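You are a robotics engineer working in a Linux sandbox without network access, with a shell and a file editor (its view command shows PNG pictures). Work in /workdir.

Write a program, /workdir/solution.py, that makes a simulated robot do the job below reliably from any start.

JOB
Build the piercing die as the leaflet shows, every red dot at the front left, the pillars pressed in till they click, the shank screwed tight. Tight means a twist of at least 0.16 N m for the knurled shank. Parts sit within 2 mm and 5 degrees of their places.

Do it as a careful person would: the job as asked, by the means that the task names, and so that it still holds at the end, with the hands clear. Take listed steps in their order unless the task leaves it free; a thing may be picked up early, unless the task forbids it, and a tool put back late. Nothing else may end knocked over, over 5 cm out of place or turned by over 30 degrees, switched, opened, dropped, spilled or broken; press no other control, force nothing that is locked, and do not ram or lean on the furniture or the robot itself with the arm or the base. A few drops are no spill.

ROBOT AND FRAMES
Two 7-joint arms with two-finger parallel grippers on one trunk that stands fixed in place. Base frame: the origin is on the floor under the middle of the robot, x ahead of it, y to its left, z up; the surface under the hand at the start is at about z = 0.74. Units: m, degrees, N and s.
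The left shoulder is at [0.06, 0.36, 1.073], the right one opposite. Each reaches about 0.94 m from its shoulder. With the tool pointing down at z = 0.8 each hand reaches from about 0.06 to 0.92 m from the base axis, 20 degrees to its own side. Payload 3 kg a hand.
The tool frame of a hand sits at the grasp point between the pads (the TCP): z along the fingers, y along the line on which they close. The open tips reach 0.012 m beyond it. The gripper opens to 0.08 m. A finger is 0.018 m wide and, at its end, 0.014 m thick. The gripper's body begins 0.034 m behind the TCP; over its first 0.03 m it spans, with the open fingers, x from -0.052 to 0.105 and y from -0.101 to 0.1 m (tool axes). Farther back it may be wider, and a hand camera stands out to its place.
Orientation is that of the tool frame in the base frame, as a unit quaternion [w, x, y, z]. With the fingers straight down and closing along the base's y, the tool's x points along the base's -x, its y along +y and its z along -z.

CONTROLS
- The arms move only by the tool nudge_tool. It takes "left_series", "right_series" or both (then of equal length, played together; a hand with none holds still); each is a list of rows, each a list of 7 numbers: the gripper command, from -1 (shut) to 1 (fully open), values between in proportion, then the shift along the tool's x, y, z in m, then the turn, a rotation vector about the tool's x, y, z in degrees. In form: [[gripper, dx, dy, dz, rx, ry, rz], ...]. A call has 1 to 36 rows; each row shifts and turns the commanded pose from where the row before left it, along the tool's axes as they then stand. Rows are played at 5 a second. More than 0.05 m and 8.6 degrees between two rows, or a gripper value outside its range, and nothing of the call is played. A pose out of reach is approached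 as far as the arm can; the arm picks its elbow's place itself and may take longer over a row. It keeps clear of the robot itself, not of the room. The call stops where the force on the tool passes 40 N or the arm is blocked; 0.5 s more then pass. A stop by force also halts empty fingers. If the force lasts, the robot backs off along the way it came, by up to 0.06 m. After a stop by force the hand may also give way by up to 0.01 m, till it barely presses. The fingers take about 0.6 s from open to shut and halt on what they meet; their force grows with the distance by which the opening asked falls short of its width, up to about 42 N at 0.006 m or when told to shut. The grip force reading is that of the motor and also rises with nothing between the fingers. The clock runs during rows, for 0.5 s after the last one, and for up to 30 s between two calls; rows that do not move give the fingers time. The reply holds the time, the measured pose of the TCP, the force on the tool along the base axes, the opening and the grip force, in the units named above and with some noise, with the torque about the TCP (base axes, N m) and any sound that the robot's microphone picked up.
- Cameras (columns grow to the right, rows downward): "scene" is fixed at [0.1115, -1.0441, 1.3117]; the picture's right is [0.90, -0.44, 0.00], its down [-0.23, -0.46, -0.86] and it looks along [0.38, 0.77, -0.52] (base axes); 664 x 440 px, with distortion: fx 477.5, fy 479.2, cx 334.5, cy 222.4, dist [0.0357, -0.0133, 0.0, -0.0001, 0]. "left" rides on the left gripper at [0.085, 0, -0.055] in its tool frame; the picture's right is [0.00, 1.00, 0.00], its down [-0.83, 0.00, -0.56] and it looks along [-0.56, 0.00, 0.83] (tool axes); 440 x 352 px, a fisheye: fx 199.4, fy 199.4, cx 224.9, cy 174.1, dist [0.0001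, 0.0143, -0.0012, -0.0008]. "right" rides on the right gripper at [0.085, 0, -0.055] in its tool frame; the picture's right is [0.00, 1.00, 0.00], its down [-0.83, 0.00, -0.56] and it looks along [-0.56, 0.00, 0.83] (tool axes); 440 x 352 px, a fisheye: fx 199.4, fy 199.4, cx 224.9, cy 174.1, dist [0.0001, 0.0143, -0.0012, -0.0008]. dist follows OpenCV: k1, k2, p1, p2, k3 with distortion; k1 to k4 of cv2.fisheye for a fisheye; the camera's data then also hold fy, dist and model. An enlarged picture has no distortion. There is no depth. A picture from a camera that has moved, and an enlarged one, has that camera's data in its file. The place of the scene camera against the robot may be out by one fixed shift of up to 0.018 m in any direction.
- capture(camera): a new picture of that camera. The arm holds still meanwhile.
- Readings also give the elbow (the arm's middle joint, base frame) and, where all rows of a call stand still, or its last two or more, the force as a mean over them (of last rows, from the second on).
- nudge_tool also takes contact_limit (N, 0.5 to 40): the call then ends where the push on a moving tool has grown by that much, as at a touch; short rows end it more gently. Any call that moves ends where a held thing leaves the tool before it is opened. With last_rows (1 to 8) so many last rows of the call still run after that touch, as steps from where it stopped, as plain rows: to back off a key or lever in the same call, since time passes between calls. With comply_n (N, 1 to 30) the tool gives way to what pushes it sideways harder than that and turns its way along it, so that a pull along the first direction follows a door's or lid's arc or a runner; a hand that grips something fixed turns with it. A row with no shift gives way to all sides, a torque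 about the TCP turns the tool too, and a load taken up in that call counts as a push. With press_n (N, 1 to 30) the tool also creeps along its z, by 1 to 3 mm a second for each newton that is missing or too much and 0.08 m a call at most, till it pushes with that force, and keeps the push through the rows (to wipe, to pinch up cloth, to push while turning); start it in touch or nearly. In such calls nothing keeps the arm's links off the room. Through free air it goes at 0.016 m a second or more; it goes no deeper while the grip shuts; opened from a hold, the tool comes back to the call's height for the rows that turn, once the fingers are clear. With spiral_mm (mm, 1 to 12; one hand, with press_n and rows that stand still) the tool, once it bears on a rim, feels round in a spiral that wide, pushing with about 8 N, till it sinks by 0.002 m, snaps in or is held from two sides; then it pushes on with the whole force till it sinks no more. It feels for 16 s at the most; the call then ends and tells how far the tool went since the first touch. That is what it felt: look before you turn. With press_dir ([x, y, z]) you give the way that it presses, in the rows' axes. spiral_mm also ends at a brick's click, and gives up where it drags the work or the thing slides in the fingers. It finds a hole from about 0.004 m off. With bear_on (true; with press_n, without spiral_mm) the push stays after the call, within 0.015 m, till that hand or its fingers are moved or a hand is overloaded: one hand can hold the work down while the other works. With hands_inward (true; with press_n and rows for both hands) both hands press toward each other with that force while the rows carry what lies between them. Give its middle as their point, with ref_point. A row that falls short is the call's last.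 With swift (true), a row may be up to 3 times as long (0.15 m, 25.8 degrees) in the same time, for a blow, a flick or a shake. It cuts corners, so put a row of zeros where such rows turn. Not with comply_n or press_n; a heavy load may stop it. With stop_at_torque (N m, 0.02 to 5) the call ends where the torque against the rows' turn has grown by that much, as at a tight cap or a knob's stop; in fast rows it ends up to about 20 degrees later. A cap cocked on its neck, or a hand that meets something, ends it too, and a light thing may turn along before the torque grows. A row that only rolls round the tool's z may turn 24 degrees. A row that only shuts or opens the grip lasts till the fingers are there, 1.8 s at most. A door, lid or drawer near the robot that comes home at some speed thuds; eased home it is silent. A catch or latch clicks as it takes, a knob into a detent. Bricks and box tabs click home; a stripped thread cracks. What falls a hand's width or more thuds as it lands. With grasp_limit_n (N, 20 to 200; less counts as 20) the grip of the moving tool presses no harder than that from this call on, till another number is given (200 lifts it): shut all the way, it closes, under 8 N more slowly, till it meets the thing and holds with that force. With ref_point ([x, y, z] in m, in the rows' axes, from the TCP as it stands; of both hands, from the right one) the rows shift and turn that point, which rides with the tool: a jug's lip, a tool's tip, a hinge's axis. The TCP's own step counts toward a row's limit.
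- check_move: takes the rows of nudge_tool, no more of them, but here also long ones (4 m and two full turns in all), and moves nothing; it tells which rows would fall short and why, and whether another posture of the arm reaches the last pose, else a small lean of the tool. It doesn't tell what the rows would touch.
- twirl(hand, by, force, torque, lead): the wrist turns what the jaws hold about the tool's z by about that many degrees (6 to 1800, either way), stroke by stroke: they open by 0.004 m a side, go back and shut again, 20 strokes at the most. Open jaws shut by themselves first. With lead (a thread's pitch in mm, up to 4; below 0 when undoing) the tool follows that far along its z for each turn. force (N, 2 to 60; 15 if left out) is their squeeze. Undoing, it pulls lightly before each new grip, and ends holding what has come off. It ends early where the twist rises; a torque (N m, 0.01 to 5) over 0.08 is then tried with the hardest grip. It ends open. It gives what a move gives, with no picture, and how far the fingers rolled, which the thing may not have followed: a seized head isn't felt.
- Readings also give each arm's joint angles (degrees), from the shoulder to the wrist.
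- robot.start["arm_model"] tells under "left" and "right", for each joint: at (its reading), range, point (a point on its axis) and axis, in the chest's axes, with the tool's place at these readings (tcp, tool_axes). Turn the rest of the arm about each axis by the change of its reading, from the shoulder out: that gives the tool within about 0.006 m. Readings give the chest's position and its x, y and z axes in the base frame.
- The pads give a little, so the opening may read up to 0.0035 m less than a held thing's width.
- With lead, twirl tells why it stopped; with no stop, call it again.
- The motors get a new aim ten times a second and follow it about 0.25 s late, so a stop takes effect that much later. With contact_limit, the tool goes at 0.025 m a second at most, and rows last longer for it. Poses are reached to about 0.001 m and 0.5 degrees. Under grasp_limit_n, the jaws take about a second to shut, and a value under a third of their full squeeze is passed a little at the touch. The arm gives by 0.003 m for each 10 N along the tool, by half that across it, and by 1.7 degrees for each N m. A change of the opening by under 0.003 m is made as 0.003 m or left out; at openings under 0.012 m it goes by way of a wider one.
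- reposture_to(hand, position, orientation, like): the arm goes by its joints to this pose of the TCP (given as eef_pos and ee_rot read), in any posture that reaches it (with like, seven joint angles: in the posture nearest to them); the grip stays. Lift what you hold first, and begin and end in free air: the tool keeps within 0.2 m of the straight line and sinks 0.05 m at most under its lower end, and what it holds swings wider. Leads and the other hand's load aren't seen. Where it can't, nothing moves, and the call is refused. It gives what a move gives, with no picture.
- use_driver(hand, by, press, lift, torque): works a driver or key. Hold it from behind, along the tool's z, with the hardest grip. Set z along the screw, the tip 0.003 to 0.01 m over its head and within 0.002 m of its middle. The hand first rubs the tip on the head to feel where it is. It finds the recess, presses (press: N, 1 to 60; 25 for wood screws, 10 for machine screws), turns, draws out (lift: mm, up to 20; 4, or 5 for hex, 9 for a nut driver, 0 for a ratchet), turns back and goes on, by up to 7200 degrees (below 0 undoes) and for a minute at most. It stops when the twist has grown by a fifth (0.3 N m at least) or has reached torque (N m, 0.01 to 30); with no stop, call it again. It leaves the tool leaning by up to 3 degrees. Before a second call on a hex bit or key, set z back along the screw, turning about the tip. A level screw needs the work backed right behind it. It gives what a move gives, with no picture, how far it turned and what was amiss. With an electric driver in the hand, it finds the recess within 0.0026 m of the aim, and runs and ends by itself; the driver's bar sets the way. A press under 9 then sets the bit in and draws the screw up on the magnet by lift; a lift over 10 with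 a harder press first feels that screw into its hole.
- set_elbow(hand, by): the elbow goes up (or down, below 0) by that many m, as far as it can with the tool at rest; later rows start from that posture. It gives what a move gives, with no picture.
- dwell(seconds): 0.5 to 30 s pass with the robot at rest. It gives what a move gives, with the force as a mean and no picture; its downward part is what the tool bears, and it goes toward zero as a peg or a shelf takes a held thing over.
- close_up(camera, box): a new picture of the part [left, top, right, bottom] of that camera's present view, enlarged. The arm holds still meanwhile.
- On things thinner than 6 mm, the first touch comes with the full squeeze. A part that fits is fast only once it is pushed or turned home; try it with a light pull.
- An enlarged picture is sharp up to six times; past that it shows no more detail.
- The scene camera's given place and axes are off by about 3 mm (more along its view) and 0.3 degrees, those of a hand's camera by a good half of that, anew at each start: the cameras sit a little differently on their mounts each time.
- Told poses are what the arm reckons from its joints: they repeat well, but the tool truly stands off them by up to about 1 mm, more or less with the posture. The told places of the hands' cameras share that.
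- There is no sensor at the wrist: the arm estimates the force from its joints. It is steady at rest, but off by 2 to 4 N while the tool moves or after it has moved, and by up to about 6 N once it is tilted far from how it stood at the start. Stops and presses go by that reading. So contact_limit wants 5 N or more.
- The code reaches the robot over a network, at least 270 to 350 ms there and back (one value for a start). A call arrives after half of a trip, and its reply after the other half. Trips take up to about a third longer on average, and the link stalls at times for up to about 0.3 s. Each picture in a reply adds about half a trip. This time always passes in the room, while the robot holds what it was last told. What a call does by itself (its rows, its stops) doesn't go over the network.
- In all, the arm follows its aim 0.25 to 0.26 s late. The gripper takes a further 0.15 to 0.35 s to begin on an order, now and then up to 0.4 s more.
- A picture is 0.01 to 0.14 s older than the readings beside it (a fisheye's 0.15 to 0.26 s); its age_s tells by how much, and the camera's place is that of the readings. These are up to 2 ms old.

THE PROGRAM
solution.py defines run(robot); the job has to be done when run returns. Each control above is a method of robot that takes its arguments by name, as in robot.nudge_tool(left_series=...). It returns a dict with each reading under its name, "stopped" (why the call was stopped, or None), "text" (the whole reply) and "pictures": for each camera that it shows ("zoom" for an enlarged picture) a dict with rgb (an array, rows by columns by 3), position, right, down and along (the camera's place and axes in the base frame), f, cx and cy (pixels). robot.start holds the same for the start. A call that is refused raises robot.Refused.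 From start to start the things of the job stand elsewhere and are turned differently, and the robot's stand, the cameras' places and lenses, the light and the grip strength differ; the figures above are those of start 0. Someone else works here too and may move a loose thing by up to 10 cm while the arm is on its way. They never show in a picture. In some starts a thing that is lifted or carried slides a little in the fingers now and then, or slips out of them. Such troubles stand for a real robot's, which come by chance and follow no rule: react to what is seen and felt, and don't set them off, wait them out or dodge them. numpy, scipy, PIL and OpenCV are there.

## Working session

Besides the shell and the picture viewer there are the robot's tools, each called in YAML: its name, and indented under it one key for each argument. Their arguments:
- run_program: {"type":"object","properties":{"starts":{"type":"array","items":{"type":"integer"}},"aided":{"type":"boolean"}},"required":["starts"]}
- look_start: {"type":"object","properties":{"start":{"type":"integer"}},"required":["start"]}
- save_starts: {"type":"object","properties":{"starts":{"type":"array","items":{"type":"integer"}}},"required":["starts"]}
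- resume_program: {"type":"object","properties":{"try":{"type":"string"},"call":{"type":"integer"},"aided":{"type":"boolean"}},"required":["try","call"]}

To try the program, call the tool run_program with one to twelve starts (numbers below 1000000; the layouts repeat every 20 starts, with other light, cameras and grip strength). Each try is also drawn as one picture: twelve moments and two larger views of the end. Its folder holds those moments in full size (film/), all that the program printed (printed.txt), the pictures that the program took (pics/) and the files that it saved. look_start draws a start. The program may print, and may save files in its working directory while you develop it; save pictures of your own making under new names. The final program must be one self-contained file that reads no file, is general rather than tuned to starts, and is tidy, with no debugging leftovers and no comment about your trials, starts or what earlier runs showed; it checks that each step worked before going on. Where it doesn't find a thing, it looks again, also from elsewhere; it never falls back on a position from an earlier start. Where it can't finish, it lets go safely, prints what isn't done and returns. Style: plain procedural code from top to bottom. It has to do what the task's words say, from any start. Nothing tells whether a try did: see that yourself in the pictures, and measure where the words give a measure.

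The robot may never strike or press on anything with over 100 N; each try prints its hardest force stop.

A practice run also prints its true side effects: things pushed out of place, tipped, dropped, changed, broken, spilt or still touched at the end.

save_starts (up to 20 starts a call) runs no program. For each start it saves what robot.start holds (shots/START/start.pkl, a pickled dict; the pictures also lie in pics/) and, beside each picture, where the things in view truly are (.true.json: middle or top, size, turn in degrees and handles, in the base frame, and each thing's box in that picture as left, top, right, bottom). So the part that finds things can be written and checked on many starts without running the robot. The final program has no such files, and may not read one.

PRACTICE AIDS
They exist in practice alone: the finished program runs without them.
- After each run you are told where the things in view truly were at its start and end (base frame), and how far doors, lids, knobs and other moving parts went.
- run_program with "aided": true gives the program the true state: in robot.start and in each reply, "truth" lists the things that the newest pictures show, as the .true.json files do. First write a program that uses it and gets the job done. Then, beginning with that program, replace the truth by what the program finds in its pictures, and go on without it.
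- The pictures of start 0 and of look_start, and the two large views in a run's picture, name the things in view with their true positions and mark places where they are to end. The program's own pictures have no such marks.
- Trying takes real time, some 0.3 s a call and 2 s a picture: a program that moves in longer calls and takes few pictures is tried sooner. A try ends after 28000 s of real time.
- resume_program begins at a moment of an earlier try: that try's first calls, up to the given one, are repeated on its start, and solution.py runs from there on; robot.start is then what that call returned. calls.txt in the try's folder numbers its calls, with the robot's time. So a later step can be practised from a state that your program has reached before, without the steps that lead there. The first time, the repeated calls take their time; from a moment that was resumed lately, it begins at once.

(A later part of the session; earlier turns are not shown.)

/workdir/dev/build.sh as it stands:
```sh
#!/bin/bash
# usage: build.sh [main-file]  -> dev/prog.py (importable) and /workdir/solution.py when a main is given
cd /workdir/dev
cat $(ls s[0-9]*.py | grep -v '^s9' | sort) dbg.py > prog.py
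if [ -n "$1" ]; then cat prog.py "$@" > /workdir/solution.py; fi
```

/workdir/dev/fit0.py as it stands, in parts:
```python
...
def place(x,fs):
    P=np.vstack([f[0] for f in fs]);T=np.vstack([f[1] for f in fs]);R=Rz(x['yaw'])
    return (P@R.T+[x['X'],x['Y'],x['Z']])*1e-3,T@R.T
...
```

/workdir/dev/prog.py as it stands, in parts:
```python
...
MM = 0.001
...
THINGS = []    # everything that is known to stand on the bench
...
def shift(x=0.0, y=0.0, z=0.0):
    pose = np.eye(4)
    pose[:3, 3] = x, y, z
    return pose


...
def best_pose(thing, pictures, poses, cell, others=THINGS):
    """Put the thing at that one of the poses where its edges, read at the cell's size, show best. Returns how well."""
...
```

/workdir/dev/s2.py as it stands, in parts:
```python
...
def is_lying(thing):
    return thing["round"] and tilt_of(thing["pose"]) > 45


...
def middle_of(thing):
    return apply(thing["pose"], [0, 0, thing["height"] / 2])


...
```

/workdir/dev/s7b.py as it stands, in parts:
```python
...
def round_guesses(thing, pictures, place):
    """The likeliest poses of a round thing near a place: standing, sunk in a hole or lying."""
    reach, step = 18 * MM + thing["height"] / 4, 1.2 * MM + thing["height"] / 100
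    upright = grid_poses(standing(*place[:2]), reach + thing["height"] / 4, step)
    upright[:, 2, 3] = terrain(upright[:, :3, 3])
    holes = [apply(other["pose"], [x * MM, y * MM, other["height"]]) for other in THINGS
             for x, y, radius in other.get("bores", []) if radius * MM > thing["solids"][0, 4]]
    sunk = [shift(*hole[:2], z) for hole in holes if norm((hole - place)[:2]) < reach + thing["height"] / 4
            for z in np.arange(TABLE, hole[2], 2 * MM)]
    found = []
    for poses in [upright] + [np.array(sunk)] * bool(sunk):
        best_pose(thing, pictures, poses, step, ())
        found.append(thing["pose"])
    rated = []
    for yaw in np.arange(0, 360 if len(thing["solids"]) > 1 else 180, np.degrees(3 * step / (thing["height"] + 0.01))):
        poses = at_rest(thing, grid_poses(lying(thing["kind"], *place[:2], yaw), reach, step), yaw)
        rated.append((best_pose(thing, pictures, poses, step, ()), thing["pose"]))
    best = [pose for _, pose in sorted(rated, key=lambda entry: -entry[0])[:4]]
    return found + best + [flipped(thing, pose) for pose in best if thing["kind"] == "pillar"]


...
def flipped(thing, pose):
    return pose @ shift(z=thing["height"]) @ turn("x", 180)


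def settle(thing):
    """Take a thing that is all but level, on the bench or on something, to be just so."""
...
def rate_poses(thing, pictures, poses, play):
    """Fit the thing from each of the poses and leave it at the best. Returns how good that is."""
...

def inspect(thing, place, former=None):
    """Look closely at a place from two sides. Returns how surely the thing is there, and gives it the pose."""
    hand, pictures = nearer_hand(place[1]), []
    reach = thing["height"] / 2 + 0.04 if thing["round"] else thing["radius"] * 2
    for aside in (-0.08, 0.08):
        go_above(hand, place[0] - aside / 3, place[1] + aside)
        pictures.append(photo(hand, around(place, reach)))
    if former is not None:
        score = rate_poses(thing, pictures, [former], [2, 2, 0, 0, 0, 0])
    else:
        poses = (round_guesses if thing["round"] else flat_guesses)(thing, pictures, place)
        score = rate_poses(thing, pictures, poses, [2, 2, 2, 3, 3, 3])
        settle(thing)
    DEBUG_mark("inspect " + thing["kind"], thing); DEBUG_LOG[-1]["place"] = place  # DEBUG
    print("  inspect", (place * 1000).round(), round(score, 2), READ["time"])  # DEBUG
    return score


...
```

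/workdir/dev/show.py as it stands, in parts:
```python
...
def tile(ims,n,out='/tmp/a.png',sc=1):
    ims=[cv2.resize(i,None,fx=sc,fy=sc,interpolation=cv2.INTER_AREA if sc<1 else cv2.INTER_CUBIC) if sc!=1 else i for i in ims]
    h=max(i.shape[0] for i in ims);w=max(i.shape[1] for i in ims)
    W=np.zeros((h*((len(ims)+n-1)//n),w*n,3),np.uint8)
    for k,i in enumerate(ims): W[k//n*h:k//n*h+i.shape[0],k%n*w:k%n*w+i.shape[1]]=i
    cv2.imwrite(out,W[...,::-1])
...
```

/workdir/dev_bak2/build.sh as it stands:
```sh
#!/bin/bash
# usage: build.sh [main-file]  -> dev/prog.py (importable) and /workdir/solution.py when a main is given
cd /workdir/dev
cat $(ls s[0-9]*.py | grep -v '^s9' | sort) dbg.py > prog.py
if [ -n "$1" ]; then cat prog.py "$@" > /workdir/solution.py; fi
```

```bash
cd /workdir/dev; cat s8b.py s8c.py
```

```text
# ---------------------------------------------------------------- taking

def snapshot(hand, thing, margin=6 * MM):
    return photo(hand, np.vstack([around(corner, margin) for corner in corners_of(thing)]))


def locate(thing, pictures, reach):
    """Fit a thing to the pictures, looking this far round. Raises if the last one does not show it there."""
    before = thing["pose"]
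    best_pose(thing, pictures[-1:], grid_poses(before, reach, reach / 10), reach / 8)
    play = [2, 2, 0.6, 0, 0, 0 if thing["round"] else 2] if is_level(thing) else [2, 2, 1, 1.5, 1.5, 2]
    fit([thing], pictures, play, pivot=shift(*middle_of(thing)), reach=1.0 * MM if is_level(thing) else 2 * MM)
    score = fit([thing], pictures[-1:], [0.1, 0.1, 0, 0, 0, 0])
    print("  look", round(score, 2), DEBUG_six(inv(before) @ thing["pose"]))  # DEBUG
    DEBUG_mark("look " + thing["kind"], thing)  # DEBUG
    if score < 0.22:
        thing["pose"] = before
        lose(thing)
        raise Trouble(f"the {thing['kind']} is not where it was")


def check_neighbours(hand, thing):
    """Make sure that the loose things round this one still stand where they did."""
    others = [other for other in THINGS if other["state"] == "loose" and other is not thing
              and norm(other["pose"][:3, 3] - thing["pose"][:3, 3]) < 0.1 + other["radius"]]
    if others:
        picture = photo(hand, np.vstack([corners_of(other) for other in others + [thing]]))
        for other in others:
            if len(edges_in(picture, other)) > 0.6 * len(other["edges"]):
                before = other["pose"]
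                score = fit([other], [picture], [2, 2, 0, 0, 0, 1], pivot=shift(*middle_of(other)), reach=3 * MM)
                print("  neighbour", other["kind"], round(score, 2), DEBUG_six(inv(before) @ other["pose"])[:2])  # DEBUG
                DEBUG_mark("neighbours", *others)  # DEBUG
                other["pose"] = before
                if score < 0.15:
                    lose(other)
                    raise Trouble(f"the {other['kind']} has been moved")


def close_on(hand, thing, grip, width):
    """Shut the fingers on a thing that is to lie in them like this. Returns whether it is there."""
    set_gap(hand, 0.0)
    if abs(READ[hand + "_width"] - width + 1.0 * MM) > 3.5 * MM:
        return False
    ARM[hand].update(held=thing, grip=grip, width=READ[hand + "_width"], sight=None)
    thing["state"] = "held"
    return True


def take(plan):
    """Grip the thing as planned and lift it."""
    hand, thing = plan["hand"], plan["thing"]
    arm = ARM[hand]
    print("take", thing["kind"], DEBUG_plan(plan))  # DEBUG
    park(OTHER[hand])
    if is_askew(hand):
        park(hand)
    thing["pose"] = plan["take"] @ inv(plan["grip"])
    tips = apply(plan["take"], hand_skin(0.04)[:2 * len(FINGER_SKIN)])[:, 2].min()
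    depth = corners_of(thing)[:, 2].max() - tips
    arm["gap"] = min(plan["gap"], 0.08)
    travel(hand, lifted(plan["take"], depth + 0.06))
    pictures = [snapshot(hand, thing, 14 * MM)]
    locate(thing, pictures, 8 * MM)
    check_neighbours(hand, thing)
    if move(hand, lifted(thing["pose"] @ plan["grip"], depth + 8 * MM), step=0.015, contact_limit=12):
        raise Trouble(f"the hand met something above the {thing['kind']}")
    pictures.append(snapshot(hand, thing))
    locate(thing, pictures, 3 * MM)
    goal = thing["pose"] @ plan["grip"]
    if move(hand, goal, step=0.005, contact_limit=9) and measured(hand)[2, 3] > goal[2, 3] + 3 * MM:
        lose(thing)
        raise Trouble(f"the fingers met something beside the {thing['kind']}")
    grip, miss = inv(plan["grip"]), apply(inv(goal), measured(hand)[:3, 3])
    thing["stood"] = thing["pose"]
    if not close_on(hand, thing, shift(-miss[0], 0, -miss[2]) @ grip, plan["width"]):
        lose(thing)
        raise Trouble(f"the fingers did not close on the {thing['kind']}")
    check_hold(hand)
    rise = next((rise for rise in np.arange(0.016, 0.06, 0.004) if room_for(hand, lifted(arm["aim"], rise)) > 12 * MM), 0.06)
    move(hand, lifted(arm["aim"], rise), step=0.01)


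def check_hold(hand):
    """See how the thing sits between the fingers."""
    arm = ARM[hand]
    thing, before = arm["held"], arm["grip"]
    thing["pose"] = measured(hand) @ before
    picture = snapshot(hand, thing, 10 * MM)
    tool = picture["tool"]
    thing["pose"] = tool @ before
    score = fit([thing], [picture], [0.7, 0.7, 0.7, 0.3, 0.5, 0.3], pivot=tool, reach=1.2 * MM)
    if arm["sight"] and score < 0.8 * arm["sight"]:
        steady, kept = score, thing["pose"]
        poses = [tool @ shift(x, 0, z) @ turn("y", pitch) @ before for pitch in np.arange(-21, 21.1, 1.5)
                 for x in np.arange(-4, 4.1) * MM for z in np.arange(-4, 20.1) * MM]
        best_pose(thing, [picture], np.array(poses), 0.8 * MM)
        score = fit([thing], [picture], [2, 0.5, 2, 0.3, 3, 0.3], pivot=tool, reach=1.2 * MM)
        print("  slid?", round(steady, 2), round(score, 2), DEBUG_six(inv(tool) @ thing["pose"] @ inv(before)))  # DEBUG
        if score < 1.15 * steady:
            score, thing["pose"] = steady, kept
    arm["grip"] = inv(tool) @ thing["pose"]
    arm["sight"] = arm["sight"] or score
    print("  hold", round(score, 2), DEBUG_six(arm["grip"] @ inv(before)), READ[hand + "_width"])  # DEBUG
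    DEBUG_mark("hold", thing)  # DEBUG


def let_go(hand):
    arm = ARM[hand]
    arm["held"] = None
    set_gap(hand, arm["width"] + 9 * MM)


def hand_over(hand):
    """Pass a part that is held crosswise to the other hand, which takes it by its top. Returns whether it could."""
    arm, other = ARM[hand], OTHER[hand]
    thing, meeting = arm["held"], plan_meeting(hand)
    if not meeting:
        return False
    print("hand over", hand, DEBUG_six(meeting[0]), DEBUG_six(inv(arm["grip"]) @ inv(meeting[0]) @ meeting[1]), READ["time"])  # DEBUG
    DEBUG_state("meet")  # DEBUG
    grip = inv(meeting[1]) @ meeting[0] @ arm["grip"]
    travel(hand, meeting[0])
    check_hold(hand)
    goal = thing["pose"] @ inv(grip)
    ARM[other]["gap"] = thing["width"] + 14 * MM
    reposture(other, lifted(goal @ shift(z=-0.06), 1.0 - goal[2, 3]))
    travel(other, goal @ shift(z=-0.06))
    stopped = move(other, goal, step=0.006, contact_limit=8)
    if stopped or not close_on(other, thing, grip, thing["width"]):
        set_gap(other, thing["width"] + 14 * MM)
        move(other, goal @ shift(z=-0.06), step=0.01)
        park(other)
        return False
    let_go(hand)
    move(hand, arm["aim"] @ shift(z=-0.06), step=0.01)
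    park(hand)
    check_hold(other)
    return True


# ---------------------------------------------------------------- seating

def seat_of(step):
    return known("lower shoe")[0]["pose"] @ shift(*np.array(step[1:4]) * MM)


def move_die(pose):
    """Take the lower shoe, with all that is on it, to be at this pose."""
    shoe = known("lower shoe")[0]
    change = pose @ inv(shoe["pose"])
    for thing in [shoe] + [thing for thing in THINGS if thing["state"] == "fitted"]:
        thing["pose"] = change @ thing["pose"]


def sight_die(hand, pictures):
    """Fit the die, as far as it is built, to this hand's pictures."""
    shoe = known("lower shoe")[0]
    move_die(ARM[hand]["shoe"])
    guides = [thing for thing in THINGS if thing["state"] == "fitted" and (thing["kind"] == "pillar" or not thing["round"])]
    before = shoe["pose"]
    score = fit([shoe] + guides, pictures, [1, 1, 0.5, 0, 0, 0.15])
    for thing in THINGS:
        if thing["state"] == "fitted" and not any(thing is guide for guide in guides):
            thing["pose"] = shoe["pose"] @ inv(before) @ thing["pose"]
    print("  die", round(score, 2), DEBUG_six(inv(before) @ shoe["pose"]))  # DEBUG
    DEBUG_mark("die", shoe, *guides)  # DEBUG


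def height_over(hand, seat):
    return apply(inv(seat), ARM[hand]["held"]["pose"][:3, 3])[2]


def lower_into(hand, seat, goal, entry):
    """Lower the held part step by step to the goal height over its seat, giving way to what pushes it aside."""
    arm = ARM[hand]
    height, stalls = entry + 1.5 * MM, 0
    move(hand, lifted(seat, height) @ inv(arm["grip"]), step=0.003)
    calm = force_on(hand)
    while height > goal and stalls < 8:
        push = force_on(hand) - calm
        print("   in", round(height / MM, 1), push.round(1), DEBUG_six(inv(seat) @ arm["held"]["pose"])[:3].round(1))  # DEBUG
        if norm(push[:2]) > 1.8:
            seat = shift(*(0.15 * MM * push[:2])) @ seat
        stalls = stalls + 1 if push[2] > 2.5 else 0
        if push[2] < 2.5 + 2 * max(stalls - 1, 0):
            height = max(height - (1.2 * MM if height > entry - 6 * MM or stalls else 6 * MM), goal)
        move(hand, lifted(seat, height) @ inv(arm["grip"]), step=0.003, trust=0)
    print("   end", round(height / MM, 1), (force_on(hand) - calm).round(1), DEBUG_six(inv(seat) @ arm["held"]["pose"])[:3].round(1))  # DEBUG
    return height_over(hand, seat) < max(goal, 0) + 2.5 * MM


def press_home(hand):
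    """Press the held pillar down till it clicks."""
    arm = ARM[hand]
    down = (-arm["aim"][2, :3]).tolist()
    if "snap" not in arm["heard"]:
        move(hand, arm["aim"], rest=10, press_n=30, press_dir=down)
    for step in (1 * MM, 3 * MM, 6 * MM):
        if "snap" not in arm["heard"]:
            move(hand, lifted(arm["aim"], -24 * MM), step=step)
    return "snap" in arm["heard"]


def twirl(hand, degrees, torque):
    """Turn the shank, which the open fingers then let go of. Returns why that ended, or an empty text."""
    reply = note(ROBOT.twirl(hand=hand, by=degrees, lead=1.5 * np.sign(degrees), torque=torque, force=20))
    ARM[hand].update(aim=measured(hand), gap=READ[hand + "_width"], held=None)
    print("  twirl", DEBUG_short(reply).split("right_grip_force")[-1], DEBUG_six(measured(hand))[:3], force_on(hand))  # DEBUG
    return reply["stopped"] or ""


def screw_tight(hand):
    """Turn the shank in till the twist is well over what is asked. Returns whether it got there."""
    for _ in range(4):
        stopped = twirl(hand, 1080, 0.25)
        if stopped:
            return "torque asked" in stopped
    return False


def insert(hand, step, seat, fall):
    """Bring the held part to its seat in the die and let go of it."""
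    arm = ARM[hand]
    thing, spin, entry = arm["held"], inv(seat_of(step)) @ seat, (step[4] - step[3]) * MM
    print("put", step, hand, round(yaw_of(seat @ inv(arm["grip"]))), fall, READ["time"], len(DEBUG_LOG))  # DEBUG
    move_die(arm["shoe"])
    travel(hand, lifted(seat_of(step) @ spin @ inv(arm["grip"]), entry + 22 * MM))
    pictures = []
    for height in (6 * MM, None):
        check_hold(hand)
        pictures.append(photo(hand, around(lifted(seat_of(step), entry)[:3, 3], 0.05 if thing["round"] else 0.12)))
        sight_die(hand, pictures)
        if height:
            move(hand, lifted(seat_of(step) @ spin @ inv(arm["grip"]), entry + height), step=0.01)
    seat = seat_of(step) @ spin
    DEBUG_state("seat")  # DEBUG
    arm["heard"] = ""
    went = lower_into(hand, seat, 6 * MM if thing["kind"] == "shank" else fall or -1.5 * MM, entry)
    if not went and height_over(hand, seat) > entry - 5 * MM:
        move(hand, lifted(seat, entry + 8 * MM) @ inv(arm["grip"]), step=0.003)
        raise Trouble(f"the {thing['kind']} did not go in")
    if thing["kind"] == "pillar":
        thing["fast"] = press_home(hand)
        print("  click", thing["fast"], DEBUG_six(inv(seat) @ thing["pose"])[:3])  # DEBUG
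    if thing["kind"] == "shank":
        DEBUG_state("screw")  # DEBUG
        thing["fast"] = screw_tight(hand)
    else:
        let_go(hand)


def height_seen(hand, thing, seat, entry):
    """Rise from the part and see how far over its seat it stands. None if it does not show there."""
    pictures, thing["pose"] = [], seat
    for rise in (0.03, 0.05):
        move(hand, lifted(ARM[hand]["aim"], rise), step=rise / 3)
        pictures.append(snapshot(hand, thing, 10 * MM))
        ARM[hand]["gap"] = max(ARM[hand]["gap"], min(thing["width"] + 10 * MM, 0.08))
    best_pose(thing, pictures, np.array([lifted(seat, z) for z in np.arange(-6 * MM, entry + 4 * MM, 0.5 * MM)]), 1 * MM)
    score = fit([thing], pictures, [1, 1, 3, 0, 0, 0 if thing["round"] else 1], reach=1.0 * MM)
    print("  after", thing["kind"], round(score, 2), DEBUG_six(inv(seat) @ thing["pose"])[:3])  # DEBUG
    DEBUG_mark("after", thing)  # DEBUG
    return thing["pose"][2, 3] - seat[2, 3] if score > 0.22 else None


def tamp(hand, thing, seat):
    """Push the part down with the finger tips. Returns how far over its seat it then stands."""
    arm = ARM[hand]
    tip = np.array([9 * np.clip(-10 * arm["aim"][2, 0], -1, 1), 0, 12]) * MM
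    top = apply(seat, [0, 0, thing["solids"][:, 3].max()])
    goal = shift(*(top - apply(arm["aim"], tip))) @ arm["aim"]
    set_gap(hand, 0.0)
    move(hand, lifted(goal, max(thing["pose"][2, 3] - seat[2, 3], 0) + 10 * MM), step=0.01, contact_limit=10)
    move(hand, lifted(goal, -8 * MM), step=0.002, contact_limit=12)
    height = apply(measured(hand), tip)[2] - top[2]
    if thing["kind"] == "pillar" and abs(height) < 4 * MM:
        thing["fast"] = press_home(hand)
    print("  tamp", round(height / MM, 1), thing.get("fast"))  # DEBUG
    move(hand, lifted(arm["aim"], 0.03), step=0.01)
    return height


def screw_on(hand, thing, seat, entry):
    """Take hold of the shank where it stands in the boss and turn it on. Returns how far over its seat it ends."""
    arm = ARM[hand]
    arm["gap"] = thing["width"] + 16 * MM
    goal = tool_pose(top_of(thing) - 16 * MM * UP, yaw_of(arm["aim"]))
    if not move(hand, lifted(goal, 0.04)) and not move(hand, goal, step=0.005, contact_limit=9):
        if thing.get("fast"):
            twirl(hand, -540, 1.0)
        thing["fast"] = screw_tight(hand)
    return height_seen(hand, thing, seat, entry)


def put(hand, step, seat, fall):
    """Fit the held part, then see, and if in doubt feel, that it is home."""
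    thing, entry, slipped = ARM[hand]["held"], (step[4] - step[3]) * MM, False
    spin, thing["fast"] = inv(seat_of(step)) @ seat, False
    try:
        insert(hand, step, seat, fall)
    except Trouble:
        if ARM[hand]["held"] or norm(thing["pose"][:2, 3] - seat[:2, 3]) > 0.02:
            raise
        slipped = True
        regain(thing)
    thing["state"], seat = "fitted", seat_of(step) @ spin
    height = height_seen(hand, thing, seat, entry)
    on_pillar = thing["kind"] in ("collar", "spring")
    for felt in (False, True, True):
        fast = thing["fast"] or thing["kind"] not in ("pillar", "shank")
        if height is None or height < -7 * MM:
            thing["pose"] = seat
            lose(thing)
            raise Trouble(f"the {thing['kind']} is not in its place")
        if fast and abs(height) < (7 * MM if on_pillar else 2.2 * MM) and (felt or on_pillar or not slipped):
            thing["pose"] = seat
            return
        if not on_pillar:
            height = screw_on(hand, thing, seat, entry) if thing["kind"] == "shank" else tamp(hand, thing, seat)
    thing.update(state="loose", pose=lifted(seat, height or 0))
    raise Trouble(f"the {thing['kind']} did not go home")


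def set_down(hand, seat):
    """Put the held part on the bench in this pose."""
    arm = ARM[hand]
    thing = arm["held"]
    print("set down", thing["kind"], DEBUG_six(seat), READ["time"])  # DEBUG
    travel(hand, lifted(seat @ inv(arm["grip"]), 0.03))
    check_hold(hand)
    move(hand, lifted(seat, -2 * MM) @ inv(arm["grip"]), step=0.003, contact_limit=7)
    let_go(hand)
    thing.update(state="loose", pose=seat)
    move(hand, lifted(arm["aim"], 0.04), step=0.015)


# ---------------------------------------------------------------- the job

# For each step of the leaflet: the part, its seat's x, y and z on the lower shoe, and the height at which it enters.
STEPS = ([("dowel", x, y, 12, 24) for x, y, _ in DOWEL_HOLES] + [("die block", 0, 0, 24, 40)]
         + [(size + " button", x, 0, 24, 40) for size, x in zip(SIZES, ROW)]
         + [("pillar", x, 0, 6, 24) for x in (-76, 76)] + [("collar", x, 0, 24, 136) for x in (-76, 76)]
         + [("stripper plate", 0, 0, 54, 136)] + [("spring", x, 0, 62, 136) for x in (-76, 76)]
         + [("punch plate", 0, 0, 94, 136)] + [(size + " punch", x, 0, 58, 104) for size, x in zip(SIZES, ROW)]
         + [("upper shoe", 0, 0, 104, 136), ("shank", 0, 0, 125.5, 137)])


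def rise_for(step):
    return (step[4] - step[3] + 25) * MM


def plan_step(step, things):
    plans = [plan_for(thing, [seat_of(step)], rise_for(step)) for thing in things]
    return min(filter(None, plans), key=lambda plan: plan["cost"], default=None)


def free_spots(thing, on_its_side=False):
    """A few poses on the bench that have room round them and are handy for an arm."""
    x, y = known("lower shoe")[0]["pose"][:2, 3]
    skin, spots, chosen = skin_of(thing["solids"], 12 * MM), [], []
    hand_points = apply(side_grips(thing)[0][1], BODY_SKIN[::3]) if on_its_side else skin[:0]
    for place in [(x + dx, y + dy) for dx in np.arange(-0.19, 0.12, 0.02) for dy in np.arange(-0.51, 0.52, 0.03)]:
        hand = nearer_hand(place[1])
        away = norm(place - ARM[hand]["points"][0][:2])
        if on_its_side:
            middle = heading(hand, shift(*place)) - 45 * SIDE[hand]
            poses = [lying(thing["kind"], *place, middle + yaw) for yaw in (-75, 75)]
        else:
            poses = [standing(*place, yaw) for yaw in ((0,) if thing["round"] else (-90, 0))]
        for pose in poses:
            points = apply(pose, skin)
            room = min(clearance(points, [thing], 0.07), 0.015 + clearance(apply(pose, hand_points), [thing], 0.07))
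            edge = points[:, 0].min() - x + 0.22
            if room > 0.025 and edge > 0 and norm(place - thing.get("stood", thing["pose"])[:2, 3]) > 0.04:
                spots.append((abs(away - 0.5) - 4 * room - 2 * min(edge, 0.1) + 0.1 * abs(place[1] - y), pose))
    for _, pose in sorted(spots, key=lambda entry: entry[0]):
        if len(chosen) < 6 and all(np.abs(pose - old).max() > 0.06 for old in chosen):
            chosen.append(pose)
    return chosen


def plan_aside(thing):
    """A way to move the thing to a free spot, or None."""
    return plan_for(thing, free_spots(thing), 0.05)


def plan_room(step):
    """A way to move aside what hinders the step's part, or else that part itself."""
    others = [other for other in THINGS if other["state"] == "loose"]
    for thing in known(step[0], "loose"):
        others.sort(key=lambda other: distance_to(thing["solids"], apply(inv(thing["pose"]), corners_of(other))).min())
        near = [other for other in others if other is not thing][:4]
        for away in [[]] + [[other] for other in near] + [near[:count] for count in (2, 3, 4)]:
            for other in away:
                other["state"] = "held"
            helps = plan_aside(thing) if not away else plan_step(step, [thing]) or plan_aside(thing)
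            for other in away:
                other["state"] = "loose"
            plan = helps and (plan_aside(away[-1]) if away else helps)
            if plan:
                return plan
    return None


def back_off():
    """Raise the empty hands from whatever they were doing."""
    for hand, arm in ARM.items():
        if not arm["held"]:
            if arm["aim"][2, 3] < 1.0:
                if arm["gap"] < READ[hand + "_width"] + 4 * MM and READ[hand + "_width"] > 4 * MM:
                    set_gap(hand, READ[hand + "_width"] + 10 * MM)
                move(hand, lifted(arm["aim"], 1.02 - arm["aim"][2, 3]), step=0.02)
            arm["gap"] = 0.08


def is_crosswise(hand):
    """Whether the held part's axis lies across the fingers."""
    return ARM[hand]["held"]["round"] and ARM[hand]["grip"][2, 2] > -0.66


def put_aside(hand):
    way = way_from_grip(hand, free_spots(ARM[hand]["held"], is_crosswise(hand)), 0.05)
    if not way:
        raise Trouble(f"there is no room to put the {ARM[hand]['held']['kind']} down")
    set_down(hand, way[0])


def drop_gently(hand):
    """Lower the held part till it touches what is under it, and let go."""
    arm = ARM[hand]
    height = corners_of(arm["held"])[:, 2].min() - TABLE
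    move(hand, lifted(arm["aim"], -height), step=0.005, contact_limit=7)
    arm["held"]["state"] = "loose"
    let_go(hand)


def go_on_with(step):
    """Do the next thing that the step needs. Returns whether the step is done."""
    for hand, arm in ARM.items():
        if arm["held"]:
            if is_crosswise(hand):
                if not hand_over(hand):
                    put_aside(hand)
                return False
            way = arm["held"]["kind"] == step[0] and way_from_grip(hand, [seat_of(step)], rise_for(step))
            if way:
                put(hand, step, *way)
            else:
                put_aside(hand)
            return bool(way)
    things = known(step[0], "loose")
    for thing in LOST:
        if not thing.get("sought") or (thing["kind"] == step[0] and not things):
            DEBUG_state("search")  # DEBUG
            search(thing)
            return False
    plan = plan_step(step, things) or plan_room(step)
    if not plan:
        raise Trouble(f"there is no way to grip the {step[0]}")
    take(plan)
    return False


def do_step(step):
    DEBUG_state(STEPS.index(step))  # DEBUG
    troubles = 0
    for _ in range(30):
        try:
            DEBUG_step[0] = STEPS.index(step)  # DEBUG
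            if troubles < 7 and go_on_with(step):
                return
            if any(thing.get("sought") and thing["kind"] == step[0] for thing in LOST) and not known(step[0], "loose"):
                troubles += 4
        except Trouble as trouble:
            troubles += 1
            print(f"Trying again, as {trouble}.")
            print("   at", READ["time"], "pic", len(DEBUG_LOG), [DEBUG_six(t["pose"]) for t in LOST])  # DEBUG
            back_off()
    raise Trouble(f"the {step[0]} could not be brought to its place")


def leave():
    """Put down what a hand still holds and take both hands away from the work."""
    for hand, arm in ARM.items():
        for action in (put_aside, drop_gently):
            try:
                if arm["held"]:
                    action(hand)
            except Trouble as trouble:
                print(f"While letting go: {trouble}.")
    back_off()
    for hand in SIDE:
        try:
            park(hand)
        except Trouble as trouble:
            print(f"While withdrawing: {trouble}.")
```

```bash
cd /workdir/dev; cat dbg.py m_a.py m_d.py m_r.py lg.sh ts.py ts2.py tv.py mkres.py v.py; ls ../runs | tail -40; nproc; free -g
```

```text
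import pickle, time
np.set_printoptions(suppress=True, precision=4, linewidth=200)
DEBUG_LOG = []
def DEBUG_light(p):
    if "jpg" in p: return p
    q = {k: v for k, v in p.items() if k in ("f", "centre", "told", "pose", "tool", "hand", "width", "n", "time", "tag", "things", "fits", "place")}
    q["jpg"] = cv2.imencode(".jpg", p["rgb"][..., ::-1], [cv2.IMWRITE_JPEG_QUALITY, 97, cv2.IMWRITE_JPEG_SAMPLING_FACTOR, cv2.IMWRITE_JPEG_SAMPLING_FACTOR_444])[1]
    return q
def DEBUG_keep(picture):
    picture["n"] = len(DEBUG_LOG); picture["time"] = READ["time"]
    picture["things"]=[(t['kind'],t['state'],t['pose'].copy()) for t in THINGS]
    if DEBUG_LOG: DEBUG_LOG[-1]=DEBUG_light(DEBUG_LOG[-1])
    DEBUG_LOG.append(picture)
def DEBUG_dump():
    pickle.dump([DEBUG_light(p) for p in DEBUG_LOG], open("log.pkl", "wb"))

DEBUG_V=[0]
def DEBUG_rated(things,rated):
    if DEBUG_V[0] and things: print('   ',things[0]['pose'][:2,3].round(3),[(t['kind'],round(s,2)) for s,t in rated],[t.get('DEBUG_colour') for t in things[:1]])
def DEBUG_six(P): return np.r_[P[:3,3]*1000,np.degrees(Rotation.from_matrix(P[:3,:3]).as_rotvec())].round(2)
DEBUG_CALLS=[]
def DEBUG_reply(hand,r,goal,options):
    err=((ARM[hand]['bias']+r[hand+'_eef_pos']-goal[:3,3])*1000).round(1)
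    extra={k:v for k,v in r.items() if 'heard' in k}
    w,x,y,z=r[hand+'_ee_rot']; rot=np.degrees((Rotation.from_matrix(goal[:3,:3]).inv()*Rotation.from_quat([x,y,z,w])).as_rotvec()).round(1)
    line=f"{r['time']:.1f} {hand} {options} err {err} {rot} F {r[hand+'_force']} T {r[hand+'_torque']} w {r[hand+'_width']} q {np.round(r[hand+'_joint angles']).astype(int)} {(r['stopped'] or '').replace('the force on the tool','F')[:60]} {extra}"
    DEBUG_CALLS.append(line)
    if r['stopped'] or 'press_n' in options or extra: print('     ',line)
def DEBUG_mark(tag,*things):
    p=DEBUG_LOG[-1]; p['tag']=tag
    p['fits']=[project(p,apply(t['pose'],edges_in(p,t)[:,:3])).astype(np.float32) for t in things]
    p['things']=[(t['kind'],t['state'],t['pose'].copy()) for t in THINGS]
def DEBUG_plan(p):
    g=p['grip']; return f"{p['hand']} cost {p['cost']:.1f} grip {(g[:3,3]*1000).round(1)} pitch {np.degrees(np.arcsin(g[2,0])):.0f} yaw {yaw_of(p['take']):.0f} gap {p['gap']*1000:.0f} t={READ['time']:.0f} pic {len(DEBUG_LOG)}"
_dump=DEBUG_dump
def DEBUG_dump():
    _dump(); open('moves.txt','w').write('\n'.join(DEBUG_CALLS))
    pickle.dump(dict(things=[(t['kind'],t['state'],t['pose']) for t in THINGS],arm={h:{k:ARM[h].get(k) for k in('mount','bench','shoe')} for h in ARM}),open('state.pkl','wb'))
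def DEBUG_short(r):
    return " | ".join(l for l in r["text"].split("\n") if not any(w in l for w in ("chest","joint angles","elbow","ee_rot")))

import copy
DEBUG_N=[0]; DEBUG_step=[0]; DEBUG_STATES=[]
class DEBUG_Robot:
    def __init__(s,r): s.r=r
    def __getattr__(s,k):
        v=getattr(s.r,k)
        if k in('start','Refused'): return v
        def f(**a):
            DEBUG_N[0]+=1; return v(**a)
        return f
def DEBUG_state(tag):
    keep=lambda t:{k:v for k,v in t.items() if k not in SHAPES[t['kind']]}
    arm={h:{**a,'held':a['held'] and [t is a['held'] for t in THINGS].index(True),'lens':{**a['lens'],'rgb':a['lens']['rgb'].shape}} for h,a in ARM.items()}
    DEBUG_STATES.append((tag,DEBUG_N[0],tag if isinstance(tag,int) else DEBUG_step[0],pickle.dumps(([keep(t) for t in THINGS],[keep(t) for t in LOST],arm,READ))))
    pickle.dump(DEBUG_STATES,open('states.pkl','wb'))
def DEBUG_restore(robot,n,blob):
    global ROBOT
    ROBOT=DEBUG_Robot(robot); DEBUG_N[0]=n
    T,Lo,arm,R=pickle.loads(blob)
    THINGS[:]=[{**t,**SHAPES[t['kind']]} for t in T]; LOST[:]=[{**t,**SHAPES[t['kind']]} for t in Lo]; READ.update(R)
    for h,a in arm.items(): ARM[h]={**a,'held':None if a['held'] is None else THINGS[a['held']],'lens':{**a['lens'],'rgb':np.zeros(a['lens']['rgb'],np.uint8)}}

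import builtins
def print(*a,**k):
    if DEBUG_N[0]:
        with open('out.txt','a') as f: builtins.print(*a,file=f)
        if str(a[0]).startswith(('Try','TROUBLE','Not','Done','The ','While')) and 'DROP' not in str(a[0]): builtins.print(str(a[0])[:90],*a[1:])
    else: builtins.print(*a,**k)
def run(robot):
    set_up(DEBUG_Robot(robot))
    try:
        survey()
        for step in STEPS: do_step(step)
        print("Done", READ["time"])
    except Trouble as e: print("TROUBLE",e)
    finally:
        DEBUG_dump()
    leave()
import random
_move, _travel = move, travel
DROP = {"left": {}, "on": False}
def travel(hand, goal):
    DROP["on"] = True
    try: _travel(hand, goal)
    finally: DROP["on"] = False
def move(hand, *poses, **k):
    arm = ARM[hand]; i = DEBUG_step[0]
    if DROP["on"] and arm["held"] and DROP["left"].get(i) and len(poses) > 6:
        DROP["left"][i] = 0
        n = max(3, int(len(poses) * RND.choice([0.15, 0.2, 0.3, 0.4, 0.55])))
        rows = rows_along(arm["aim"], poses[:n + 3], 0.0, k.get("step", .04))[:36]
        for r in rows[-4:]: r[0] = float(min((arm["width"] + 0.012) / 0.04 - 1, 1))
        DEBUG_state("drop")
        note(ROBOT.nudge_tool(**{hand + "_series": rows})); arm["aim"] = measured(hand)
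        thing = arm["held"]; thing["pose"] = measured(hand) @ arm["grip"]; arm["held"] = None; arm["gap"] = READ[hand + "_width"]
        lose(thing); print("DROPPED", thing["kind"], DEBUG_six(thing["pose"]))
        raise Trouble(f"DROP {thing['kind']}")
    return _move(hand, *poses, **k)
def run(robot):
    global RND
    RND = random.Random(int(robot.start["left_eef_pos"][0] * 1e4) + int(robot.start["pictures"]["left"]["rgb"].sum()))
    set_up(DEBUG_Robot(robot))
    DROP["left"].update({i: RND.random() < 0.5 for i in range(len(STEPS))})
    try:
        survey()
        for step in STEPS:
            try: do_step(step)
            except Trouble as e:
                print("TROUBLE", e); DEBUG_dump(); leave()
                if last_word({"kind": step[0]}) not in ("dowel", "button", "punch", "spring"): break
        print("Done", READ["time"])
    except Trouble as e: print("TROUBLE",e)
    finally:
        DEBUG_dump()
    leave()
def run(robot):
    DEBUG_restore(robot,*RES)
    try:
        for step in STEPS[FIRST:]: do_step(step)
        print("Done", READ["time"])
    except Trouble as e: print("TROUBLE",e)
    finally:
        DEBUG_dump()
    leave()
#!/bin/bash
# lg.sh RUN [from-regex] [lines]
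grep -v "^   in\|  hold\|  die\|  look\|neighbour\|   end\|   guess\|^stock\|lean\|^   at\|press_n\|  click" /workdir/runs/$1/out.txt | awk -v p="${2:-.}" '$0~p{f=1} f' | uniq | sed 's/  */ /g; s/stopped in row [0-9]* (.* hand)://; s/ T \[[^]]*\]//' | cut -c1-${4:-150} | head -${3:-60}
from tl import *
import glob
def cases(runs):
    for run in runs:
        S=pickle.load(open(f'/workdir/runs/{run}/states.pkl','rb')); L=None
        for k,s in enumerate(S):
            if s[0]!='search': continue
            L=L or load('/workdir/runs/'+run)
            t0=pickle.loads(s[-1])[3]['time']
            P=[]
            for p in L:
                if p['time']>t0:
                    if str(p.get('tag')).startswith(('look','neigh','hold')) or (k+1<len(S) and p['time']>pickle.loads(S[k+1][-1])[3]['time']): break
                    P.append(p)
            yield run,s,P
def enter(s):
    DEBUG_restore(None,0,s[-1]); return next((t for t in LOST if not t.get('sought')),LOST[0])
def split(P):
    ins=[(P[i-1],p) for i,p in enumerate(P) if str(p.get('tag')).startswith('insp')]
    used={q['n'] for pr in ins for q in pr}
    return [p for p in P if p['n'] not in used],ins
RUNS=sorted(r.split('/')[-1] for r in glob.glob('/workdir/runs/02[24]_*'))
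from ts import *
import time,io,contextlib
sel=eval(sys.argv[1]); ims=[]
for i,(run,s,P) in enumerate(cases(RUNS if len(sys.argv)<3 else sys.argv[2:])):
    if i not in sel: continue
    t=enter(s); sw,ins=split(P); last=middle_of(t)
    st=sorted(((d+norm(p-last),p) for d,p in (stray_places if t['round'] else stray_dots)(t,sw) if is_at_hand(p)),key=lambda e:e[0]) if sw else []
    out=[]; best=None
    for a,b in ins:
        if 'stood' in t and norm(b['place']-apply(t['stood'],[0,0,t['height']/2]))<1e-4: former=[t['stood']]
        else: former=None
        t0=time.time()
        with contextlib.redirect_stdout(io.StringIO()):
            poses=former or (round_guesses if t['round'] else flat_guesses)(t,[a,b],b['place'])
            sc=rate_poses(t,[a,b],poses,[2,2,0,0,0,0] if former else [2,2,2,3,3,3])
        if not former: settle(t)
        out.append(f"{'F' if former else ''}{sc:.2f}({time.time()-t0:.0f}s)")
        if best is None or sc>best[0]: best=(sc,t['pose'],b)
    t['pose']=best[1]
    rank=[k for k,(d,p) in enumerate(st) if norm((p-middle_of(t))[:2])<.03+t['radius']+t['height']/2][:1]
    print(i,run[-3:],t['kind'],*out,(middle_of(t)*1000).round(),round(tilt_of(t['pose'])),'rank',rank,[round(d,2) for d,_ in st[:3]],flush=True)
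    ims.append(lab(cv2.resize(draw(best[2],[t],1),None,fx=.47,fy=.47,interpolation=cv2.INTER_AREA) if 0 else cv2.resize(draw(best[2],[t],2),None,fx=.235,fy=.235,interpolation=cv2.INTER_AREA),f"{i} {best[0]:.2f}"))
tile(ims,8)
from tl import *
import glob
def survey_pictures(run):
    S=pickle.load(open(f'/workdir/runs/{run}/states.pkl','rb')); DEBUG_restore(None,0,S[0][-1]); t0=READ['time']
    L=[p for p in load('/workdir/runs/'+run) if p['time']<=t0 and p['f']<700]
    for p in L: p['pose']=p['told']@ARM[p['hand']]['mount']
    THINGS[:]=known('lower shoe')+known('leaflet'); return L
if __name__=='__main__':
    L=survey_pictures(sys.argv[1]); print(len(L),[(p['hand'][0],round(p['f'])) for p in L]); prog.DEBUG_V[0]=1
    take_stock(L,['small button'])
    ims=[]
    for xy in eval(sys.argv[2]):
        for p in showing(L,np.r_[xy,.76],0)[:8]:
            u=project(p,np.r_[xy,.756]).astype(int); c=np.pad(p['rgb'],((30,30),(30,30),(0,0)))[u[1]:u[1]+60,u[0]:u[0]+60]
            ims.append(lab(cv2.resize(c,None,fx=2.6,fy=2.6,interpolation=cv2.INTER_CUBIC),f"{p['n']}{p['hand'][0]}"))
    tile(ims,8)
import sys,pickle,subprocess,base64,zlib
# mkres.py RUN TAG[:k] [main]  -> solution.py resuming at that state
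S=pickle.load(open(f'/workdir/runs/{sys.argv[1]}/states.pkl','rb')); tag,_,k=sys.argv[2].partition(':')
e=[s for s in S if str(s[0])==tag][int(k or 0)]; n,t,blob=e[1],e[2] if len(e)>3 else e[0],e[-1]
open('/tmp/res.py','w').write(f"import base64,zlib\nRES=({n},zlib.decompress(base64.b64decode({base64.b64encode(zlib.compress(blob))!r})))\nFIRST={t!r}\n")
subprocess.run(['./build.sh','/tmp/res.py',sys.argv[3] if len(sys.argv)>3 else 'm_r.py']); print('resume',sys.argv[1],'call',n)
from tl import *
L=load('/workdir/runs/'+sys.argv[1]); idx=eval(sys.argv[2])
tile([marked(L[i],float(sys.argv[4]) if len(sys.argv)>4 else .7) for i in idx if i<len(L)],int(sys.argv[3]) if len(sys.argv)>3 else 6)
007_start9
008_start10
008_start11
008_start12
008_start13
008_start14
008_start15
008_start16
008_start17
008_start18
008_start19
009_start27
010_start0
011_start0
012_start0
013_start0
014_start0
014_start1
014_start3
015_start3
016_start3
017_start3
018_start3
019_start3
020_start3
020_start5
021_start3
021_start5
021_start6
021_start8
022_start101
022_start106
022_start118
023_start118
024_start122
024_start124
024_start127
024_start129
024_start131
024_start133
2
               total        used        free      shared  buff/cache   available
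Mem:               3           0           3           0           0           3
Swap:              0           0           0
```

```bash
cd /workdir/dev; cat tl.py show.py; python3 - <<'E'
import re
s=open('s7b.py').read()
s=s.replace('''    found = []
    for poses in [upright] + [np.array(sunk)] * bool(sunk):
        best_pose(thing, pictures, poses, step, ())
        found.append(thing["pose"])
''','''    found = []
    for poses in (upright, np.array(sunk).reshape(-1, 4, 4)):
        for other in THINGS:
            if other["round"]:
                poses = poses[norm(poses[:, :2, 3] - middle_of(other)[:2], axis=1) > other["radius"]]
        if len(poses):
            best_pose(thing, pictures, poses, step, ())
            found.append(thing["pose"])
''')
s=s.replace('''    best = [pose for _, pose in sorted(rated, key=lambda entry: -entry[0])[:4]]
    return found + best + [flipped(thing, pose) for pose in best if thing["kind"] == "pillar"]
''','''    return found + [pose for _, pose in sorted(rated, key=lambda entry: -entry[0])[:4]]


def slid_guesses(thing, pictures):
    """A lying thing's pose, and the likeliest ones along the same line with its top at either end."""
    found, reach = [thing["pose"]], thing["height"] / 3
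    for pose in (found[0], flipped(thing, found[0])):
        best_pose(thing, pictures, np.array([pose @ shift(z=z) for z in np.arange(-reach, reach, 0.4 * MM)]), 0.7 * MM)
        found.append(thing["pose"])
    return found
''')
s=s.replace('''        poses = (round_guesses if thing["round"] else flat_guesses)(thing, pictures, place)
        score = rate_poses(thing, pictures, poses, [2, 2, 2, 3, 3, 3])
        settle(thing)
''','''        score = pose_near(thing, pictures, place)
''')
s=s.replace('''def inspect(''','''def pose_near(thing, pictures, place):
    """Give the thing its likeliest pose near a place. Returns how good that is."""
    poses = (round_guesses if thing["round"] else flat_guesses)(thing, pictures, place)
    score = rate_poses(thing, pictures, poses, [2, 2, 2, 3, 3, 3])
    if is_lying(thing):
        score = rate_poses(thing, pictures, slid_guesses(thing, pictures), [2, 2, 2, 3, 3, 3])
    settle(thing)
    return score


def inspect(''')
open('s7b.py','w').write(s)
s=open('ts2.py').read()
s=s.replace('''            poses=former or (round_guesses if t['round'] else flat_guesses)(t,[a,b],b['place'])
            sc=rate_poses(t,[a,b],poses,[2,2,0,0,0,0] if former else [2,2,2,3,3,3])
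        if not former: settle(t)
''','''            sc=rate_poses(t,[a,b],former,[2,2,0,0,0,0]) if former else pose_near(t,[a,b],b['place'])
''').replace("fx=.235,fy=.235","fx=SC,fy=SC").replace("tile(ims,8)","tile(ims,int(1.9/SC))").replace("ims=[]","ims=[]; SC=.235 if len(sel)>20 else .45")
open('ts2.py','w').write(s)
E
./build.sh; time python3 ts2.py "[10,28,30,39,2,15,16,34,35,37,43]"
```

```text
import sys; sys.path.insert(0,'/workdir/dev')
from prog import *
import prog
from show import *
from data import *
def draw(p,things,sc=2,gamma=.7,all=False):
    im=cv2.resize((255*(p['rgb']/255.)**gamma).astype(np.uint8),None,fx=sc,fy=sc,interpolation=cv2.INTER_CUBIC)
    for t in things:
        e=edges_in(p,t)
        for u in (project(p,apply(t['pose'],e[:,:3]))+.5)*sc-.5:
            if abs(u).max()<5000: cv2.circle(im,(int(round(u[0])),int(round(u[1]))),1 if sc>1 else 0,(0,255,0),-1)
    return im
CAM=inv(np.array(tool_pose([0,0,0])))@np.eye(4)
def old(p):
    told=camera_pose(p); s=p['state']; h=p['hand']
    w,x,y,z=s[h+'_ee_rot']; T=shift(*s[h+'_eef_pos']); T[:3,:3]=Rotation.from_quat([x,y,z,w]).as_matrix()
    return dict(rgb=p['rgb'],f=p['f'],centre=np.array([p['cx'],p['cy']])-.5,told=told,pose=told.copy(),tool=T,hand=h,width=0.08,tag=p['tag'])
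def kind_of(n):
    return {'stop collar':'collar','pillar spring':'spring','upper die shoe':'upper shoe'}.get(n,n.replace('die button','button'))
def true_things(i):
    return [new_thing(kind_of(t['name']),standing(t['centre'][0],t['centre'][1],t['yaw'],t['foot_top_z'][0])) for t in truth(i)]
def six(P): return np.r_[P[:3,3]*1000,np.degrees(Rotation.from_matrix(P[:3,:3]).as_rotvec())].round(2)
class R0:
    def __init__(s,i): s.start=start(i)
def survey(i):
    L=load(f'/workdir/runs/00{7+i//10}_start{i}')
    for p in L: p['centre']=p['centre']-.5
    return L
def restore(run):
    i=int(run.split('start')[1]); set_up(R0(i%20)); S=pickle.load(open(f'/workdir/runs/{run}/state.pkl','rb'))
    for h in SIDE: ARM[h].update(S['arm'][h])
    THINGS[:]=[new_thing(k,P,s) for k,s,P in S['things']]
    return load('/workdir/runs/'+run)
def marked(p,sc=1.0,g=.75):
    im=cv2.resize((255*(p['rgb']/255.)**g).astype(np.uint8),None,fx=sc,fy=sc,interpolation=cv2.INTER_CUBIC)
    for f in p.get('fits',[]):
        for u in (f+.5)*sc-.5:
            if abs(u).max()<5000: cv2.circle(im,(int(round(u[0])),int(round(u[1]))),1,(0,255,0),-1)
    return lab(im,f"{p['n']} {p.get('tag','')}")
import sys,pickle,numpy as np,cv2
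def tile(ims,n,out='/tmp/a.png',sc=1):
    ims=[cv2.resize(i,None,fx=sc,fy=sc,interpolation=cv2.INTER_AREA if sc<1 else cv2.INTER_CUBIC) if sc!=1 else i for i in ims]
    h=max(i.shape[0] for i in ims);w=max(i.shape[1] for i in ims)
    W=np.zeros((h*((len(ims)+n-1)//n),w*n,3),np.uint8)
    for k,i in enumerate(ims): W[k//n*h:k//n*h+i.shape[0],k%n*w:k%n*w+i.shape[1]]=i
    cv2.imwrite(out,W[...,::-1])
def lab(im,t):
    im=np.ascontiguousarray(im).copy(); cv2.putText(im,t,(3,16),0,0.6,(255,255,0),1,cv2.LINE_AA); return im
if __name__=='__main__':
    L=pickle.load(open(sys.argv[1],'rb')); idx=eval(sys.argv[2]) if len(sys.argv)>2 else range(len(L))
    tile([lab(L[i]['rgb'],f"{i} {L[i]['tag']}") for i in idx if i<len(L)],int(sys.argv[3]),sc=float(sys.argv[4]))
def load(path):
    L=pickle.load(open(path if path.endswith('pkl') else path+'/log.pkl','rb'))
    for p in L:
        if 'jpg' in p: p['rgb']=np.ascontiguousarray(cv2.imdecode(p.pop('jpg'),1)[...,::-1])
    return L
2 118 large button 0.46(1s) [ 501. -175.  742.] 88 rank [0] [np.float64(0.16), np.float64(0.16), np.float64(0.55)]
10 122 pillar F0.08(0s) 0.79(5s) [549.  49. 749.] 90 rank [0] [np.float64(0.18), np.float64(0.63), np.float64(0.65)]
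15 124 dowel F0.09(0s) 0.60(1s) 0.21(1s) 0.54(1s) [664.  -4. 746.] 90 rank [0] [np.float64(0.1), np.float64(0.11), np.float64(0.56)]
16 124 dowel F0.01(0s) 0.49(1s) [ 604. -158.  770.] 90 rank [0] [np.float64(0.09), np.float64(0.09), np.float64(0.59)]
28 127 pillar F0.04(0s) 0.56(4s) [ 722. -104.  829.] 0 rank [0] [np.float64(0.28), np.float64(0.28), np.float64(0.48)]
30 127 pillar F0.03(0s) 0.54(4s) [ 722. -104.  829.] 0 rank [0] [np.float64(0.22), np.float64(0.22), np.float64(0.48)]
34 129 dowel F0.09(0s) 0.45(1s) [ 477. -112.  746.] 90 rank [0] [np.float64(0.12), np.float64(0.12), np.float64(0.62)]
35 129 dowel F0.11(0s) 0.39(1s) [550. -82. 741.] 98 rank [0] [np.float64(0.1), np.float64(0.1), np.float64(0.62)]
37 131 dowel F0.11(0s) 0.11(1s) 0.24(1s) 0.23(1s) 0.40(1s) 0.08(1s) 0.08(1s) [535.  -2. 746.] 90 rank [0] [np.float64(0.13), np.float64(0.14), np.float64(0.17)]
39 131 pillar F0.07(0s) 0.16(4s) 0.15(4s) 0.36(4s) 0.17(4s) [566.  12. 805.] 0 rank [0] [np.float64(0.12), np.float64(0.12), np.float64(0.13)]
43 133 pillar F0.15(0s) 0.38(4s) [567.  40. 835.] 0 rank [0] [np.float64(0.34), np.float64(0.34), np.float64(0.66)]
real	0m52.143s
user	0m49.669s
sys	0m1.661s
```

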